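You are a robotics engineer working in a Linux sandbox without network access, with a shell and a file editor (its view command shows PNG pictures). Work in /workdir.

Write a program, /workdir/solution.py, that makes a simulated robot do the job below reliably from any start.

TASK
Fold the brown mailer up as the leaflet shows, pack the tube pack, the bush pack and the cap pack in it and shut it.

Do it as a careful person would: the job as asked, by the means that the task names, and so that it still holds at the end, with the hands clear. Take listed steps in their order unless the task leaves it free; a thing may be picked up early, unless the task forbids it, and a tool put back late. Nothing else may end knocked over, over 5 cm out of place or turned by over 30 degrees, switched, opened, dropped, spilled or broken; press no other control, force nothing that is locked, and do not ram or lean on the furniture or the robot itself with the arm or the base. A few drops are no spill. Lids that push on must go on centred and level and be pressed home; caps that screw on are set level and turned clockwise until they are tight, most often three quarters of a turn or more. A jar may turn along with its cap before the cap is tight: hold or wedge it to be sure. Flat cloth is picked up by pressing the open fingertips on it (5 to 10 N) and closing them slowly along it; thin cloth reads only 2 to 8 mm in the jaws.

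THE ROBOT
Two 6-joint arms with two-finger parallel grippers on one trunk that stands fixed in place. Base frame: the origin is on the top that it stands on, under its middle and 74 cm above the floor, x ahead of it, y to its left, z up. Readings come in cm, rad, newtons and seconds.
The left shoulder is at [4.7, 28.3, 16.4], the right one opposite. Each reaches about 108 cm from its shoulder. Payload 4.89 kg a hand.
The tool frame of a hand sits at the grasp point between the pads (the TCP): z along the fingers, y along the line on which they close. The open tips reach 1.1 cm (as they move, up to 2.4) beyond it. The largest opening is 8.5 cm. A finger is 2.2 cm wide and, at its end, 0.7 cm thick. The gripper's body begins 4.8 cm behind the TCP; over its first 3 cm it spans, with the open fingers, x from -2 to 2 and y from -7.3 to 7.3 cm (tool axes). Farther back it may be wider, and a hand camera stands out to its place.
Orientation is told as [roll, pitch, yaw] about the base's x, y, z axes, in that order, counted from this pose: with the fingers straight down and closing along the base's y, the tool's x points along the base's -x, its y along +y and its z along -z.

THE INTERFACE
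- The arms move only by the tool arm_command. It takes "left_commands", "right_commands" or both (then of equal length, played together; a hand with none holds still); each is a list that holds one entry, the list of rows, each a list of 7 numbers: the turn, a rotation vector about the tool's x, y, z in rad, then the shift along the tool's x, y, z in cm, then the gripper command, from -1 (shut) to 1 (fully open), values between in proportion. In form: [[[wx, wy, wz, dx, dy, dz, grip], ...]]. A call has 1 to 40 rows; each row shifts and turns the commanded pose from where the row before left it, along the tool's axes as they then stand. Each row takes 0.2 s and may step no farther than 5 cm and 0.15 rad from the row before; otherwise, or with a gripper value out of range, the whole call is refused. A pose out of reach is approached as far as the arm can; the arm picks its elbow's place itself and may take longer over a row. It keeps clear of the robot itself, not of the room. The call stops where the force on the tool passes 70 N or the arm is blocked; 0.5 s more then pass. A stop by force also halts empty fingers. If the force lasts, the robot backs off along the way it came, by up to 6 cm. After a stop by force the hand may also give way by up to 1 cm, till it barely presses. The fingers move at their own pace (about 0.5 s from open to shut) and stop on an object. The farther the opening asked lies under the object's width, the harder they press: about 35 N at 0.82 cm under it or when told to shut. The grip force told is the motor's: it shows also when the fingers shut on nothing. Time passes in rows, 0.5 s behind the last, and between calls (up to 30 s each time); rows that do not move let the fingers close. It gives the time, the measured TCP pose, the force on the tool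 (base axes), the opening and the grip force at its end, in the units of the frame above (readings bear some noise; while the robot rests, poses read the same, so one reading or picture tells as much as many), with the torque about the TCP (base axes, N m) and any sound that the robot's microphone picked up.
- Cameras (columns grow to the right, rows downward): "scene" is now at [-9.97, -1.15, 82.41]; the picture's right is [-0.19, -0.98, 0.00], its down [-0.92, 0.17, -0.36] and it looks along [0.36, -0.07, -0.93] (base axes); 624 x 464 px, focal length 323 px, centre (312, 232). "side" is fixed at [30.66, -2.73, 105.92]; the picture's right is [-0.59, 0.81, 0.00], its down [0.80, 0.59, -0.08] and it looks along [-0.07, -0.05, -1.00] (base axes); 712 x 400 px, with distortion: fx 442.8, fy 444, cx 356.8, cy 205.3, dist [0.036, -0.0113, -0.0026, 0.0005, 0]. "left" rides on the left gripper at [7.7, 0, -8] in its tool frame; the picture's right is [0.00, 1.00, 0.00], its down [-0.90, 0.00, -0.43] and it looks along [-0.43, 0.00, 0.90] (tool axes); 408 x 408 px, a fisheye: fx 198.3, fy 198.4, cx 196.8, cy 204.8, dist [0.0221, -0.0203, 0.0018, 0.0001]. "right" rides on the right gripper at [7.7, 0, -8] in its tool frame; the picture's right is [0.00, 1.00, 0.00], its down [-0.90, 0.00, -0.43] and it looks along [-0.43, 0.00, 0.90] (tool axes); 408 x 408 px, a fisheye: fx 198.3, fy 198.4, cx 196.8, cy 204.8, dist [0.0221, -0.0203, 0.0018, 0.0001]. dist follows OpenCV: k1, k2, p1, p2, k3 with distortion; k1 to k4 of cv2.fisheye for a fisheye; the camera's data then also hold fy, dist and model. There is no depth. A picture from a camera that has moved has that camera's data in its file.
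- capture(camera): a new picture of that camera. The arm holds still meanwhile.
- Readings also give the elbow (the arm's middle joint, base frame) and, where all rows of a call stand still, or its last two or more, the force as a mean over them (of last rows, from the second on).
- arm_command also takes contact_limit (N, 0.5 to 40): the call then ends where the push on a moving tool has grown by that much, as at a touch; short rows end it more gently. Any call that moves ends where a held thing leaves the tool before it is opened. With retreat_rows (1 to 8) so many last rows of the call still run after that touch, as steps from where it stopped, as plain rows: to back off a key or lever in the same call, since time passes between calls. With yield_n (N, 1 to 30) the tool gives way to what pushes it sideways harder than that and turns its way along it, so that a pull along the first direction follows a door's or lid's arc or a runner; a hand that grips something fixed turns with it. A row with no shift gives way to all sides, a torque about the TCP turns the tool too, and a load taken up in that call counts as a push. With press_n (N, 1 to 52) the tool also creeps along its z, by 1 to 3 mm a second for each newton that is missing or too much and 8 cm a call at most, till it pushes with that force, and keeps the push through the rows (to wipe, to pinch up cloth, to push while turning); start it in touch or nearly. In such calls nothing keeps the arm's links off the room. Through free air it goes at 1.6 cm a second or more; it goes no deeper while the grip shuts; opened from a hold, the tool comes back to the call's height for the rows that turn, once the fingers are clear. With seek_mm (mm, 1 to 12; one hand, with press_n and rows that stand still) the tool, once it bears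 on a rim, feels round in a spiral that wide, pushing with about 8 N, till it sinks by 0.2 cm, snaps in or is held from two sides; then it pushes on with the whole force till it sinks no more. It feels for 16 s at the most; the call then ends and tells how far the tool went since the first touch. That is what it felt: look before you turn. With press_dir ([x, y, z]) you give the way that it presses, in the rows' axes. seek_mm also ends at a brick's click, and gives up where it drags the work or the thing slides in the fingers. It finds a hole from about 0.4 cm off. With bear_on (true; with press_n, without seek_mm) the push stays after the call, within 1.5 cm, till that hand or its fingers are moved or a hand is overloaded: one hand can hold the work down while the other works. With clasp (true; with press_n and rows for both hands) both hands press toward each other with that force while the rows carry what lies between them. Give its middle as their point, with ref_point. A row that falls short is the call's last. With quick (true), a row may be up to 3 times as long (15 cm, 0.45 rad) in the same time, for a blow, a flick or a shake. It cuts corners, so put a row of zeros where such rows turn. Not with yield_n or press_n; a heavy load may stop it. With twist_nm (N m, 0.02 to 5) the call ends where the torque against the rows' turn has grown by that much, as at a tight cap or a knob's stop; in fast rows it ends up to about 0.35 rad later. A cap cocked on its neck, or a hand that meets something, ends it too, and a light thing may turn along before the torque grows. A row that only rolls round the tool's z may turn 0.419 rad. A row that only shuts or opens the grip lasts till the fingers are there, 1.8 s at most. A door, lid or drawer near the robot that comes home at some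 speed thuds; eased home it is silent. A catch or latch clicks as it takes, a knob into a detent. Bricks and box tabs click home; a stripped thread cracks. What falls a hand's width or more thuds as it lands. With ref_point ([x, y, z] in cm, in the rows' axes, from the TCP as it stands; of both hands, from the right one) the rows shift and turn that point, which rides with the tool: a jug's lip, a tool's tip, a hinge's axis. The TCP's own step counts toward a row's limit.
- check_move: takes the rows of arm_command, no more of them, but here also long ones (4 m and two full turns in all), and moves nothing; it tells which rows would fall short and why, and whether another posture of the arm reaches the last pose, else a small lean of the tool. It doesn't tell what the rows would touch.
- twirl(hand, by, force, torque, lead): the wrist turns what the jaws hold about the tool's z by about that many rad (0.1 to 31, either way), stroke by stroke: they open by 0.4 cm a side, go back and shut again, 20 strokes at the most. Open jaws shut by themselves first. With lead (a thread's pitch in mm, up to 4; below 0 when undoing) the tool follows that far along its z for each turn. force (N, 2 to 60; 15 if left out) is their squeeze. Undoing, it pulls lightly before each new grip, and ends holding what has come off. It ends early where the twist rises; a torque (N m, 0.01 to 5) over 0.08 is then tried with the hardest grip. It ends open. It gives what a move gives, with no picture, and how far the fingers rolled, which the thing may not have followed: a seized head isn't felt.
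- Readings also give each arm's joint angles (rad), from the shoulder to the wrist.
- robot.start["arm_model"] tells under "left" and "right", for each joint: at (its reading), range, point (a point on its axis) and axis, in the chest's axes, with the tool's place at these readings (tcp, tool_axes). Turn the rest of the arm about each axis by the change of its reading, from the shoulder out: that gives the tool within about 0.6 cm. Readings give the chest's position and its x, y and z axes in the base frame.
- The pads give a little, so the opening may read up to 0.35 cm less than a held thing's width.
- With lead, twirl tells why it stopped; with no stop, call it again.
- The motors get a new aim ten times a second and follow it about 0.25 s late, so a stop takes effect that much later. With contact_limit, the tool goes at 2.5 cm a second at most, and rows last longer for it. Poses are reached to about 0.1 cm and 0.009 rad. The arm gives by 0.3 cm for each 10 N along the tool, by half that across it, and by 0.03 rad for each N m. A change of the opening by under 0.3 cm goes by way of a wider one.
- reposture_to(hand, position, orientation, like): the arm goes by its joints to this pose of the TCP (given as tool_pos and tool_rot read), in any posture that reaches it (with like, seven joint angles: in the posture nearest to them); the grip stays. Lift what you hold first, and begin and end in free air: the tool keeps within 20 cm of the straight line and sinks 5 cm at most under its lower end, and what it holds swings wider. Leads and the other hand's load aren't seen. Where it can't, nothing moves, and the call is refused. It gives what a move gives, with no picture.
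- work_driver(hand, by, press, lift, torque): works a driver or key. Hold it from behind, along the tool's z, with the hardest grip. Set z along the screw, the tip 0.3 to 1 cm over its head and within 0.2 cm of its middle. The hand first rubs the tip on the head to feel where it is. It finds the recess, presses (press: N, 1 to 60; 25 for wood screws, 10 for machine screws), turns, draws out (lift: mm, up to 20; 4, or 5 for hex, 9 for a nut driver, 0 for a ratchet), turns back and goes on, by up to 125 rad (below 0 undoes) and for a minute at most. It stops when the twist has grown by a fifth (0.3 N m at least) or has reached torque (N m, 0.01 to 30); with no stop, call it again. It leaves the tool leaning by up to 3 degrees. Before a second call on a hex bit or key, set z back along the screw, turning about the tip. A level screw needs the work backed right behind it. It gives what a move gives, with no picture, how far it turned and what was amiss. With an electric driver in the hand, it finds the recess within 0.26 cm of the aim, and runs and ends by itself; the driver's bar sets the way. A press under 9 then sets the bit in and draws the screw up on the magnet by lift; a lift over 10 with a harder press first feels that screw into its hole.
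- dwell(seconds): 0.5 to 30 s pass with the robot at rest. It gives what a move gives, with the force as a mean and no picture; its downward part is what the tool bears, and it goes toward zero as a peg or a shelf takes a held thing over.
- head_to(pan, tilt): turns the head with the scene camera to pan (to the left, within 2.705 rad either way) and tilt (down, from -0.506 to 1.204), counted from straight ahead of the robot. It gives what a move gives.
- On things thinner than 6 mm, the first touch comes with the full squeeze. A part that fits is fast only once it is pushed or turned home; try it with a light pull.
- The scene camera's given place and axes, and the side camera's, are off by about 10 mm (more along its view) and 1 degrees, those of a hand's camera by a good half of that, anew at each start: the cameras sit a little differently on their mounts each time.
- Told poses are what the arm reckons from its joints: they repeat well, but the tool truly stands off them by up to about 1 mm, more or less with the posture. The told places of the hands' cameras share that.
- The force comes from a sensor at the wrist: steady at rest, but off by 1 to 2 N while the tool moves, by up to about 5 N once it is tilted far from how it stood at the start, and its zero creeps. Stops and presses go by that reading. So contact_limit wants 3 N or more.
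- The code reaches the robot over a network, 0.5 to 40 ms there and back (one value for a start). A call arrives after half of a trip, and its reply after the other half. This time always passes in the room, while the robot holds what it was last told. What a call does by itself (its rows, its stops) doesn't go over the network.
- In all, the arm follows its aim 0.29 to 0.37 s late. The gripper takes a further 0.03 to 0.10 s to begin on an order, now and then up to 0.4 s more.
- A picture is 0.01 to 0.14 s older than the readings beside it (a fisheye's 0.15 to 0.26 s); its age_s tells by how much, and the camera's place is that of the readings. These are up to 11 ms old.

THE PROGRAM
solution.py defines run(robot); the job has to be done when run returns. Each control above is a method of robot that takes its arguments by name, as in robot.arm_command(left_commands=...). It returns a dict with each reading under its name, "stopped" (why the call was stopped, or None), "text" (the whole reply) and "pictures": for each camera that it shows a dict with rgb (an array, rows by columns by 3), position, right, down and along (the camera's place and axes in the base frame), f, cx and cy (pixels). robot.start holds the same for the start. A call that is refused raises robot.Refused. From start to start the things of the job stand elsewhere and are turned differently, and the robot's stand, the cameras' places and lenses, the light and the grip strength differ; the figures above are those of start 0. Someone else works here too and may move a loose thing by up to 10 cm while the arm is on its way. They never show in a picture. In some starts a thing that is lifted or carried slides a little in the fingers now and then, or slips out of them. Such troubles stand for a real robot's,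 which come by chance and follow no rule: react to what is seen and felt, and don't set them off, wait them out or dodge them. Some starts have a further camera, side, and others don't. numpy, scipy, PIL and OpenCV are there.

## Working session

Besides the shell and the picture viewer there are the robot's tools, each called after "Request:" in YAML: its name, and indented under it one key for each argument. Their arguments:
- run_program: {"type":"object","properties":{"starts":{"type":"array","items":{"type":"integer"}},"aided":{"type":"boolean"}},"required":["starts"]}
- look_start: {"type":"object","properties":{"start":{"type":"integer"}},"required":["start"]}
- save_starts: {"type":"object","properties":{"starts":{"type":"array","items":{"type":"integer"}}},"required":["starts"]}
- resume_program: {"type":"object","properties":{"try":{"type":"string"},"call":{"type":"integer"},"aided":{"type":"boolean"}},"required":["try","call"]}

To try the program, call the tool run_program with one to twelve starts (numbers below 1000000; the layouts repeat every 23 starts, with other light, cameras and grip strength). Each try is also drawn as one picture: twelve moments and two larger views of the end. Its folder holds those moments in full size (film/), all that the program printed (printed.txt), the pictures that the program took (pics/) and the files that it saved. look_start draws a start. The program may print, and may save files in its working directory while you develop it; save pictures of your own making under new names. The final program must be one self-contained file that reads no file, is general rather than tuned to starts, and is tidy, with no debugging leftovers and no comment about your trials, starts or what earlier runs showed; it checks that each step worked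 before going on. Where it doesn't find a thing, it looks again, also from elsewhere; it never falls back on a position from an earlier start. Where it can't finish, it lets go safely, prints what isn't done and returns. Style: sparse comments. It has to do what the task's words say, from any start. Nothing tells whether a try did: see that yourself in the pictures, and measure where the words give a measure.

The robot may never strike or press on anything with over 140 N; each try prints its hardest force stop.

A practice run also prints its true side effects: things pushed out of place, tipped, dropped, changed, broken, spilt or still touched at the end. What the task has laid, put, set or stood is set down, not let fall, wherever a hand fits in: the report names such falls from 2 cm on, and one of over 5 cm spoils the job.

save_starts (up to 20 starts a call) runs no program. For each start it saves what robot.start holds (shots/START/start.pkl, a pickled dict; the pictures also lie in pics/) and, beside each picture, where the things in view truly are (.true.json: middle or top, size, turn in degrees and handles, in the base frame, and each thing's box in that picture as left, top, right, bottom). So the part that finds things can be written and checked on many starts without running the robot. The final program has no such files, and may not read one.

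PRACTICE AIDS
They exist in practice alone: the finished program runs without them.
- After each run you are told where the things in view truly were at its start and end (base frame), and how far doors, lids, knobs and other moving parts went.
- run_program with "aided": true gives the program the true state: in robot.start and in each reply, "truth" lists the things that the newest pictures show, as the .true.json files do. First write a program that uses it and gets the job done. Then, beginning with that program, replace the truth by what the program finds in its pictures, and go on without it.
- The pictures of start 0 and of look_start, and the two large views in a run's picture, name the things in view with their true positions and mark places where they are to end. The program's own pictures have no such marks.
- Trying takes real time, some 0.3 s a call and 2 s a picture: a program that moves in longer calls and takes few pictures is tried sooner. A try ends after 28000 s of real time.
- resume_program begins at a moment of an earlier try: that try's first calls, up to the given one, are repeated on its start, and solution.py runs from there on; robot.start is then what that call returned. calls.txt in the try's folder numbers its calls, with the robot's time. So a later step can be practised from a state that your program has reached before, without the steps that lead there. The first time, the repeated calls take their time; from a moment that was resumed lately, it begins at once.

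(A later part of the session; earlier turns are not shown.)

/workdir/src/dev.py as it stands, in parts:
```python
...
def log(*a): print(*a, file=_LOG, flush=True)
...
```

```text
truly, at the start (base frame, cm): brown mailer middle [22.5, 7.4, 0.2], turned 106.0 degrees; tube pack middle [19.4, -41.3, 0.9], turned -107.0 degrees; brown mailer inside top [22.1, 7.3, 0.3], turned 106.0 degrees; bush pack middle [29.8, 40.9, 0.9], turned 144.0 degrees; cap pack middle [29.5, 30.4, 0.9], turned 43.0 degrees; brown mailer left front ear middle [34.7, -2.1, 0.2], turned to -0.0 degrees (shut 90.0, open 0.0); brown mailer front wall middle [31.3, 10.0, 0.2], turned to 0.0 degrees (shut 90.0, open 0.0); brown mailer left wall top middle [27.3, -9.1, 0.2], turned to 0.0 degrees (shut 90.0, open 0.0); brown mailer left outer wall middle [26.3, -5.6, 0.2], turned to -0.0 degrees (shut 90.0, open 0.0); brown mailer left inner wall middle [28.3, -12.4, 0.2], turned to 0.0 degrees (shut 90.0, open 0.0); brown mailer right front ear middle [27.6, 22.1, 0.2], turned to -0.0 degrees (shut 90.0, open 0.0)
truly, at the end (base frame, cm): brown mailer middle [29.5, -0.1, 0.2], turned 90.0 degrees; tube pack middle [19.4, -41.3, 0.9], turned -107.0 degrees; brown mailer inside top [29.1, -0.1, 0.3], turned 90.0 degrees; bush pack middle [29.8, 40.9, 0.9], turned 144.0 degrees; cap pack middle [31.8, -34.5, 0.9], turned -90.0 degrees; brown mailer left lid wing middle [22.5, -11.7, 12.4], turned to 0.2 degrees (shut 90.0, open 0.0); brown mailer right lid wing middle [22.6, 11.5, 12.4], turned to 0.7 degrees (shut 90.0, open 0.0); brown mailer left wall top middle [29.5, -10.2, 6.7], turned to 89.1 degrees (shut 90.0, open 0.0); brown mailer right wall top middle [29.6, 9.9, 6.7],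 turned to 86.7 degrees (shut 90.0, open 0.0); brown mailer left front ear middle [33.1, -10.2, 3.5], turned to 89.5 degrees (shut 90.0, open 0.0); brown mailer right front ear middle [33.2, 9.9, 3.5], turned to 89.5 degrees (shut 90.0, open 0.0); brown mailer left outer wall middle [29.5, -10.5, 3.4], turned to 89.5 degrees (shut 90.0, open 0.0); brown mailer right outer wall middle [29.6, 10.2, 3.4], turned to 89.5 degrees (shut 90.0, open 0.0); brown mailer left inner wall middle [29.5, -9.8, 3.5], turned to 90.3 degrees (shut 90.0, open 0.0); brown mailer right inner wall middle [29.6, 9.5, 3.5], turned to 92.7 degrees (shut 90.0, open 0.0); brown mailer tuck flap middle [21.9, -0.1, 21.0], turned to 1.3 degrees (shut 90.0, open 0.0)
truly, parts that move: brown mailer left front ear turns from 90 (shut) to 0 (open) degrees: -0 at the start, -18.9 to 147.9 on the way, 89.5 at the end; brown mailer front wall turns from 90 (shut) to 0 (open) degrees: 0 at the start, -16.7 to 144.8 on the way, 84.4 at the end; brown mailer left wall top turns from 90 (shut) to 0 (open) degrees: 0 at the start, -0.2 to 90.3 on the way, 89.1 at the end; brown mailer left outer wall turns from 90 (shut) to 0 (open) degrees: -0 at the start, -1.9 to 90.4 on the way, 89.5 at the end; brown mailer left inner wall turns from 90 (shut) to 0 (open) degrees: 0 at the start, 0 to 143.5 on the way, 90.3 at the end; brown mailer right front ear turns from 90 (shut) to 0 (open) degrees: -0 at the start, -25.7 to 151 on the way, 89.5 at the end; brown mailer right outer wall turns from 90 (shut) to 0 (open) degrees: -0 at the start, -0 to 90.5 on the way, 89.5 at the end; brown mailer right wall top turns from 90 (shut) to 0 (open) degrees: 0 at the start, -0.2 to 89.9 on the way, 86.7 at the end

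start 246: the program ran to its end; ended at 761 s after 432 calls; force stops 0; side effects: none; picture: runs/053_start246/film.png
truly, at the start (base frame, cm): brown mailer middle [21.5, -15.2, 0.2], turned 123.0 degrees; tube pack middle [27.4, -60.0, 0.9], turned -138.0 degrees; brown mailer inside top [21.1, -15.4, 0.3], turned 123.0 degrees; bush pack middle [23.0, 16.7, 0.9], turned 20.0 degrees; cap pack middle [9.1, 16.1, 0.9], turned 86.0 degrees; brown mailer left inner wall middle [32.6, -32.7, 0.2], turned to 0.0 degrees (shut 90.0, open 0.0); brown mailer left wall top middle [30.7, -29.7, 0.2], turned to 0.0 degrees (shut 90.0, open 0.0); brown mailer left outer wall middle [28.8, -26.7, 0.2], turned to -0.0 degrees (shut 90.0, open 0.0); brown mailer left back ear middle [20.6, -30.7, 0.2], turned to 0.0 degrees (shut 90.0, open 0.0); brown mailer front wall middle [29.2, -10.3, 0.2], turned to 0.0 degrees (shut 90.0, open 0.0); brown mailer left front ear middle [35.9, -21.0, 0.2], turned to -0.0 degrees (shut 90.0, open 0.0); brown mailer right front ear middle [22.3, 0.3, 0.2], turned to -0.0 degrees (shut 90.0, open 0.0); brown mailer left lid wing middle [12.4, -34.8, 0.2], turned to 0.0 degrees (shut 90.0, open 0.0); brown mailer right outer wall middle [14.2, -3.7, 0.2], turned to -0.0 degrees (shut 90.0, open 0.0); brown mailer back wall middle [13.7, -20.1, 0.2], turned to -0.0 degrees (shut 90.0, open 0.0)
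truly, at the end (base frame, cm): brown mailer middle [30.3, -0.1, 0.2], turned 85.0 degrees; tube pack middle [26.6, 0.0, 1.2], turned 84.0 degrees; brown mailer inside top [29.9, -0.1, 0.3], turned 85.0 degrees; bush pack middle [32.2, 4.1, 1.2], turned -96.0 degrees; cap pack middle [31.5, -4.7, 1.2], turned 84.0 degrees; brown mailer right wall top middle [31.1, 9.9, 6.7], turned to 84.4 degrees (shut 90.0, open 0.0); brown mailer left wall top middle [29.4, -10.1, 6.7], turned to 87.5 degrees (shut 90.0, open 0.0); brown mailer left front ear middle [33.0, -10.4, 3.5], turned to 89.5 degrees (shut 90.0, open 0.0); brown mailer right front ear middle [34.7, 9.6, 3.5], turned to 89.5 degrees (shut 90.0, open 0.0); brown mailer right outer wall middle [31.2, 10.2, 3.4], turned to 89.6 degrees (shut 90.0, open 0.0); brown mailer right lid wing middle [30.8, 9.1, 4.2], turned to 89.0 degrees (shut 90.0, open 0.0); brown mailer right inner wall middle [31.1, 9.5, 3.5], turned to 95.0 degrees (shut 90.0, open 0.0); brown mailer left outer wall middle [29.4, -10.4, 3.4], turned to 89.6 degrees (shut 90.0, open 0.0); brown mailer left lid wing middle [29.2, -9.3, 4.2], turned to 88.9 degrees (shut 90.0, open 0.0); brown mailer left inner wall middle [29.5, -9.7, 3.5], turned to 91.9 degrees (shut 90.0, open 0.0); brown mailer right back ear middle [27.8, 10.2, 3.3], turned to 89.5 degrees (shut 90.0, open 0.0)
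truly, parts that move: brown mailer left inner wall turns from 90 (shut) to 0 (open) degrees: 0 at the start, 0 to 142.4 on the way, 91.9 at the end; brown mailer left wall top turns from 90 (shut) to 0 (open) degrees: 0 at the start, -0.2 to 90.4 on the way, 87.5 at the end; brown mailer left outer wall turns from 90 (shut) to 0 (open) degrees: -0 at the start, -0.2 to 90.4 on the way, 89.6 at the end; brown mailer left back ear turns from 90 (shut) to 0 (open) degrees: 0 at the start, 0 to 131.2 on the way, 89.5 at the end; brown mailer front wall turns from 90 (shut) to 0 (open) degrees: 0 at the start, -17.5 to 143.6 on the way, 84.1 at the end; brown mailer left front ear turns from 90 (shut) to 0 (open) degrees: -0 at the start, -15.9 to 147.6 on the way, 89.5 at the end; brown mailer right front ear turns from 90 (shut) to 0 (open) degrees: -0 at the start, -24.7 to 149.7 on the way, 89.5 at the end; brown mailer left lid wing turns from 90 (shut) to 0 (open) degrees: 0 at the start, 0 to 95.6 on the way, 88.9 at the end
```

```bash
cd /workdir; cat > src/sum.sh <<'EOF'
#!/bin/bash
# troubles of a batch: sum.sh 053
cd /workdir; for D in runs/$1_*; do echo "## ${D#runs/} $(grep -E '^(DONE|FAILED|real)' $D/log.txt | tr '\n' ' ')"; awk '/^==/{s=$0} /STUCK|CHECK|MARGIN|Error|heard: thud|None|try [1-9]/ || (/STOP/ && !/changed by as much/){ if (s!=p) print "  " s; p=s; if ($0!~/^==/ && $0!=q) print "   " substr($0,1,110); q=$0}' $D/log.txt | head -${2:-7}; done
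EOF
chmod +x src/sum.sh; src/sum.sh 053
```

```text
## 053_start230 DONE t=695 real 1423 
  == raise a side wall try 0 #175 t=300
      STOP stopped in row 11 (right hand): the force on the tool passed its limit at 70 N (the readin
      STUCK a hand was blocked
  == raise a side wall try 1 #184 t=314
  == pack the tube pack try 1 #243 t=415
  == pack the cap pack try 0 #297 t=505
      STUCK the mailer is not seen as expected
## 053_start231 DONE t=590 real 1406 
  == pack the cap pack try 1 #277 t=465
## 053_start232 FAILED roll a side wall over the ears real 1302 
  == crease an inner wall try 1 #148 t=243
  == crease an inner wall try 0 #195 t=324
      STOP stopped in row 10 (right hand): the force on the tool passed its limit at 83 N (the readin
      STUCK a hand was blocked
  == roll a side wall over the ears try 0 #238 t=382
      STUCK the left hand fell short of its aim
  == roll a side wall over the ears try 1 #246 t=392
## 053_start233 DONE t=615 real 1391 
## 053_start235 DONE t=660 real 1503 
## 053_start236 FAILED push the tube pack to the back real 1300 
  == pack the tube pack try 0 #202 t=356
      STOP stopped in row 6 (left hand): the arm was blocked (forearm on something outside); the comm
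  == pack the tube pack try 1 #229 t=397
  == push the tube pack to the back try 0 #251 t=433
      STUCK the left hand fell short of its aim
  == push the tube pack to the back try 2 #261 t=461
  == push the tube pack to the back try 3 #271 t=479
## 053_start237 DONE t=662 real 1410 
  == pack the tube pack try 0 #223 t=381
      STUCK the tube pack is not in the jaws
  == pack the tube pack try 1 #242 t=410
## 053_start238 FAILED pack the tube pack real 1128 
  == crease an inner wall try 1 #147 t=251
  == pack the tube pack try 0 #240 t=417
      plan tube 23,-44,90 None 0.6s
      STUCK the tube pack is out of reach
  == pack the tube pack try 1 #248 t=427
      plan tube 23,-44,90 None 0.6s
      STUCK the tube pack is out of reach
## 053_start239 FAILED fold the tuck flap real 1384 
  == raise the front wall try 0 #124 t=177
      STUCK the arms would meet
  == raise the front wall try 1 #130 t=185
  == push the tube pack to the back try 0 #339 t=545
      find tube 41 None None
  == fold the tuck flap try 0 #392 t=633
      STOP stopped in row 18 (right hand): the arm was blocked; the commanded pose is now the measure
## 053_start240 FAILED pack the cap pack real 1323 
  == raise a side wall try 0 #171 t=296
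      STOP stopped in row 11 (right hand): the force on the tool passed its limit at 70 N (the readin
      STUCK a hand was blocked
  == raise a side wall try 1 #185 t=312
  == pack the bush pack try 0 #250 t=435
      STUCK the bush pack is not in the jaws
  == pack the bush pack try 1 #269 t=470
## 053_start241 FAILED pack the tube pack real 1124 
  == pack the tube pack try 0 #223 t=397
      plan tube 19,-41,74 None 0.6s
      STUCK the tube pack is out of reach
  == pack the tube pack try 1 #231 t=406
      plan tube 19,-41,74 None 0.6s
      STUCK the tube pack is out of reach
  == pack the tube pack try 2 #236 t=410
## 053_start246 DONE t=761 real 1557 
  == crease an inner wall try 1 #179 t=294
  == push the tube pack to the back try 1 #303 t=521
  == push the tube pack to the back try 2 #312 t=536
  == fold the wings in and shut the lid try 0 #387 t=665
      STUCK the lid is jammed
  == fold the wings in and shut the lid try 1 #415 t=720
```

```bash
cd /workdir/src; wc -l *.py; cat core.py
```

```text
  264 core.py
   57 dev.py
   51 fake.py
  883 job.py
   82 see.py
  229 view.py
   52 x1.py
   16 x2.py
   13 x3.py
   25 x4.py
   12 x5.py
 1684 total
"""Fold a FEFCO 0427 mailer, pack three small packs in it and shut it. Lengths in cm, angles in degrees."""
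import re
from collections import namedtuple
from itertools import product

import cv2
import numpy as np
from scipy.spatial import cKDTree
from scipy.spatial.transform import Rotation as Rot


class Stuck(Exception):
    """A step could not be done."""


def A(*v):
    return np.array(v, float)


def unit(v):
    return np.asarray(v, float) / np.linalg.norm(v)


def cs(deg):
    return np.cos(np.radians(deg)), np.sin(np.radians(deg))


def rot(axis, deg):
    x, y, z = unit(axis)
    K = np.array([[0, -z, y], [z, 0, -x], [-y, x, 0]])
    c, s = cs(deg)
    return np.eye(3) + s * K + (1 - c) * K @ K


def wrap(deg, period=360):
    return (deg + period / 2) % period - period / 2


X, Y, UP = np.eye(3)
DOWN = np.diag([-1.0, 1.0, -1.0])
SIDE = {'left': 1, 'right': -1}


def other(h):
    return 'left' if h == 'right' else 'right'


def jaws(cm):
    return float(np.clip(cm / 4.25 - 1, -1, 1))


def tip_len(grip):
    return float(np.interp(grip, [-1, -0.5, 0, 0.5, 1], [2.4, 2.33, 2.1, 1.7, 1.1]))


def by_tips(p, R, gap):
    """A pose is (TCP, axes, grip); this one is given by its fingertips."""
    return p - R[:, 2] * tip_len(jaws(gap)), R, jaws(gap)


def shifted(pose, d):
    return pose[0] + d, pose[1], pose[2]


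# ---------------------------------------------------------------- arms

LIMITS = np.array([[-2.967, 2.967], [-1.658, 1.955], [0.035, 2.862], [-1.152, 4.765], [-2.967, 2.967], [-3.054, 3.054]])
POST = [(A(0, 0, 0), A(0, 0, 5), 4.5), (A(-7, 0, 10), A(5, 0, 10), 3), (A(-1, 0, 10), A(-14, 0, 75), 2.5)]


def posture(h, p, R):
    """Joint angles (elbow up) and link capsules for a tool pose, or None."""
    mirror = A(1, -SIDE[h], 1)
    z, x = R[:, 2] * mirror, R[:, 0] * mirror
    w, base = p * mirror - 24.22 * z, A(6, -42, 16.4)
    d = w - base
    r2 = d[0] ** 2 + d[1] ** 2 - 13.4 ** 2
    if r2 < 1:
        return None
    q1 = np.arctan2(d[1], d[0]) - np.arctan2(13.4, np.sqrt(r2))
    f, n = A(np.cos(q1), np.sin(q1), 0), A(-np.sin(q1), np.cos(q1), 0)
    q5 = np.arccos(np.clip(z @ n, -1, 1))
    k = np.cross(z, n) / max(np.sin(q5), 1e-6)
    c = w - 10 * k
    a, b = (c - base) @ f, c[2] - base[2]
    cq = (a * a + b * b - 42.5 ** 2 - 39.2 ** 2) / (2 * 42.5 * 39.2)
    if abs(cq) > 1:
        return None
    q3 = np.arccos(cq)
    q2 = np.arctan2(a, b) - np.arctan2(39.2 * np.sin(q3), 42.5 + 39.2 * cq)
    q4 = (q2 + q3 + np.arctan2(k[2], k @ f) - 1.8 + np.pi) % (2 * np.pi) + 1.8 - np.pi
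    q6 = np.arctan2(np.cross(-k, x) @ z, -k @ x)
    e = base + 42.5 * (np.sin(q2) * f + np.cos(q2) * UP)
    links = [(base - 10 * UP, base + 2 * UP, 6), (base + 3.8 * n, base + 15.8 * n, 6), (base + 13.8 * n, e + 13.8 * n, 5),
             (e + 2.7 * n, e + 14.7 * n, 5.5), (e + 0.7 * n, c - 12.7 * n, 3.8), (c - 14.7 * n, c - 0.7 * n, 4),
             (c - k, c + 11 * k, 4), (w - 2 * z, w + 12 * z, 4)]
    return A(q1, q2, q3, q4, q5, q6), [(u * mirror, v * mirror, r) for u, v, r in links]


def hand_capsules(p, R, grip):
    g = (grip + 1) * 2.125
    parts = [((0, -1.5, -12), (0, -1.5, -8), 3), ((0, 1.5, -12), (0, 1.5, -8), 3), ((7.7, 0, -10), (4, 0, -13), 2.2)]
    for s in (-1, 1):
        parts += [((0, s * 4.3, -8), (0, s * (g + 1.8), -3), 1.8),
                  ((0, s * (g + 0.3), -2), (0, s * (g + 0.3), 1.2 - 0.3 * g), 1.1)]
    return [(p + R @ A(*a), p + R @ A(*b), r) for a, b, r in parts]


def capsules(h, pose):
    arm = posture(h, *pose[:2])
    return (arm[1] if arm else []) + hand_capsules(*pose)


def keep_off(h, pose):
    """An arm's capsules, grown by the room that the robot keeps between its arms."""
    return [(a, b, r + 2.7) for a, b, r in capsules(h, pose)]


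def gaps(U, V):
    """Clearances between two lists of capsules."""
    a, b, r = (np.array(x)[:, None] for x in zip(*U))
    c, d, q = (np.array(x)[None] for x in zip(*V))
    u, v, w = b - a, d - c, a - c
    uu, vv, uv = (u * u).sum(-1) + 1e-9, (v * v).sum(-1) + 1e-9, (u * v).sum(-1)
    uw, vw = (u * w).sum(-1), (v * w).sum(-1)
    s = np.clip((uv * vw - vv * uw) / (uu * vv - uv * uv + 1e-9), 0, 1)
    t = np.clip((uv * s + vw) / vv, 0, 1)
    s = np.clip((uv * t - uw) / uu, 0, 1)
    return np.linalg.norm(w + s[..., None] * u - t[..., None] * v, axis=-1) - r - q


def margin(h, pose, around=()):
    """Room left (cm) to the joint limits, the robot itself, the table and further capsules."""
    arm = posture(h, *pose[:2])
    if arm is None:
        return -50.0
    q, c = arm[0], arm[1] + hand_capsules(*pose)
    own = gaps(c[5:], c[:5])
    return min(20 * np.minimum(q - LIMITS[:, 0], LIMITS[:, 1] - q).min() - 0.6, 20 * (min(q[4], np.pi - q[4]) - 0.3),
               own[:3, :3].min() - 4.3, own[3:, :3].min() - 3.7, own[3:, 4].min() - 3,
               gaps(c, POST + list(around)).min() - 1, min(min(a[2], b[2]) - r for a, b, r in c[4:11]) - 0.5)


class Leg:
    """Straight piece of a tool path; it rolls the way round that keeps the last joint in its range."""

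    def __init__(self, h, a, b):
        self.a, self.b = a, b
        Q = a[1].T @ b[1]
        n = np.cross(UP, Q[:, 2])
        self.swing = n / (np.linalg.norm(n) + 1e-12) * np.arccos(np.clip(Q[2, 2], -1, 1))
        Q = Rot.from_rotvec(-self.swing).as_matrix() @ Q
        self.roll = np.arctan2(Q[1, 0], Q[0, 0])
        if abs(self.roll) > 0.3:
            arms = [posture(h, *self.at(f)[:2]) for f in np.linspace(0, 1, 7)]
            if all(arms) and np.abs(np.diff([q[5] for q, _ in arms])).max() > 3:
                self.roll -= np.copysign(2 * np.pi, self.roll)

    def at(self, f):
        R = Rot.from_rotvec(self.swing * f) * Rot.from_rotvec(UP * self.roll * f)
        return self.a[0] + (self.b[0] - self.a[0]) * f, self.a[1] @ R.as_matrix(), float(self.b[2])

    def rows(self, step, turn):
        need = max(np.linalg.norm(self.b[0] - self.a[0]) / step, np.hypot(np.linalg.norm(self.swing), self.roll) / turn)
        return max(1, int(np.ceil(need - 1e-6)))


def path_margin(h, way, around=(), enough=-49):
    least, rolls = 50, []
    for a, b in zip(way, way[1:]):
        leg = Leg(h, a, b)
        for f in np.linspace(0, 1, leg.rows(4, 0.35) + 1)[1:]:
            pose = leg.at(f)
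            least = min(least, margin(h, pose, around))
            if least < enough:
                return least
            rolls.append(posture(h, *pose[:2])[0][5])
            if np.ptp(rolls[-2:]) > 3:
                return -50
    return least


def commands(path):
    """The first 40 rows along each hand's poses."""
    def row(a, b):
        return [*map(float, Rot.from_matrix(a[1].T @ b[1]).as_rotvec()), *map(float, a[1].T @ (b[0] - a[0])), b[2]]

    return {h + '_commands': [list(map(row, P, P[1:41]))] for h, P in path.items()}


class Bot:
    """Moves the hands along lists of poses and keeps track of what they were told."""

    def __init__(self, robot):
        self.robot, self.last, self.heard = robot, robot.start, ''
        self.cmd = {h: self.pose(h) for h in SIDE}

    def pose(self, h):
        R = Rot.from_euler('xyz', self.last[h + '_tool_rot']).as_matrix() @ DOWN
        return A(*self.last[h + '_tool_pos']), R, jaws(self.opening(h))

    def opening(self, h):
        return self.last[h + '_opening']

    def force(self, h):
        return A(*self.last[h + '_ft_force'])

    def wait(self, seconds):
        self.last = self.robot.dwell(seconds=seconds)
        self.heard += ''.join(re.findall(r'heard:.*', self.last['text']))

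    def over(self, h, pose, z):
        """Way to a pose that crosses over at height z or above."""
        now = self.cmd[h]
        return [shifted(now, UP * max(0, z - now[0][2])), shifted(pose, UP * max(0, z - pose[0][2])), pose]

    def go(self, h, way, **kw):
        self.move({h: way}, **kw)

    def trace(self, ways, step, turn):
        path = {h: [self.cmd[h]] for h in ways}
        for i in range(max(map(len, ways.values()))):
            legs = {h: Leg(h, path[h][-1], way[min(i, len(way) - 1)]) for h, way in ways.items()}
            n = max(leg.rows(step, turn) for leg in legs.values())
            for h, leg in legs.items():
                path[h] += [leg.at(j / n) for j in range(1, n + 1)]
        return path

    def reaches(self, h, way):
        return 'fall short' not in self.robot.check_move(**commands(self.trace({h: way}, 15, 0.7)))['text']

    def move(self, ways, step=5.0, turn=0.145, **kw):
        path = self.trace(ways, step, turn)
        poses = zip(*(path.get(h, [self.cmd[h]] * len(next(iter(path.values())))) for h in SIDE))
        apart = [gaps(*map(capsules, SIDE, pair)).min() for pair in poses]
        if min(apart) < min(0, apart[0] - 0.3):
            raise Stuck('the arms would meet')
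        self.play(path, **kw)
        for h in ways:
            p, R, _ = self.pose(h)
            off, load = np.linalg.norm(p - self.cmd[h][0]), max(0, np.linalg.norm(self.force(h)) - 2.5)
            if off > min(2.2, 0.22 + load / 8) or not load and Rot.from_matrix(R.T @ self.cmd[h][1]).magnitude() > 0.02:
                self.cmd[h] = p, R, self.cmd[h][2]
            if off > 2.2:
                raise Stuck('the %s hand fell short of its aim' % h)

    def play(self, path, **kw):
        while (n := min(40, len(next(iter(path.values()))) - 1)) > 0:
            self.last = self.robot.arm_command(**commands(path), **kw)
            self.heard += ''.join(re.findall(r'heard:.*', self.last['text']))
            why = self.last['stopped']
            if not why:
                self.cmd.update({h: P[n] for h, P in path.items()})
                path = {h: P[n:] for h, P in path.items()}
                continue
            n = min(n, int((re.findall(r'row (\d+)', why) or [n])[0]))
            overload = 'passed its limit' in why
            for h in SIDE if overload else path:
                self.cmd[h] = *self.pose(h)[:2], (path[h][n] if h in path else self.cmd[h])[2]
            if 'held thing' not in why:
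                if overload or 'contact_limit' not in kw:
                    raise Stuck('a hand was blocked')
                return
            path = {h: [Leg(h, self.cmd[h], P[n]).at(f / 4) for f in range(4)] + P[n:] for h, P in path.items()}
```

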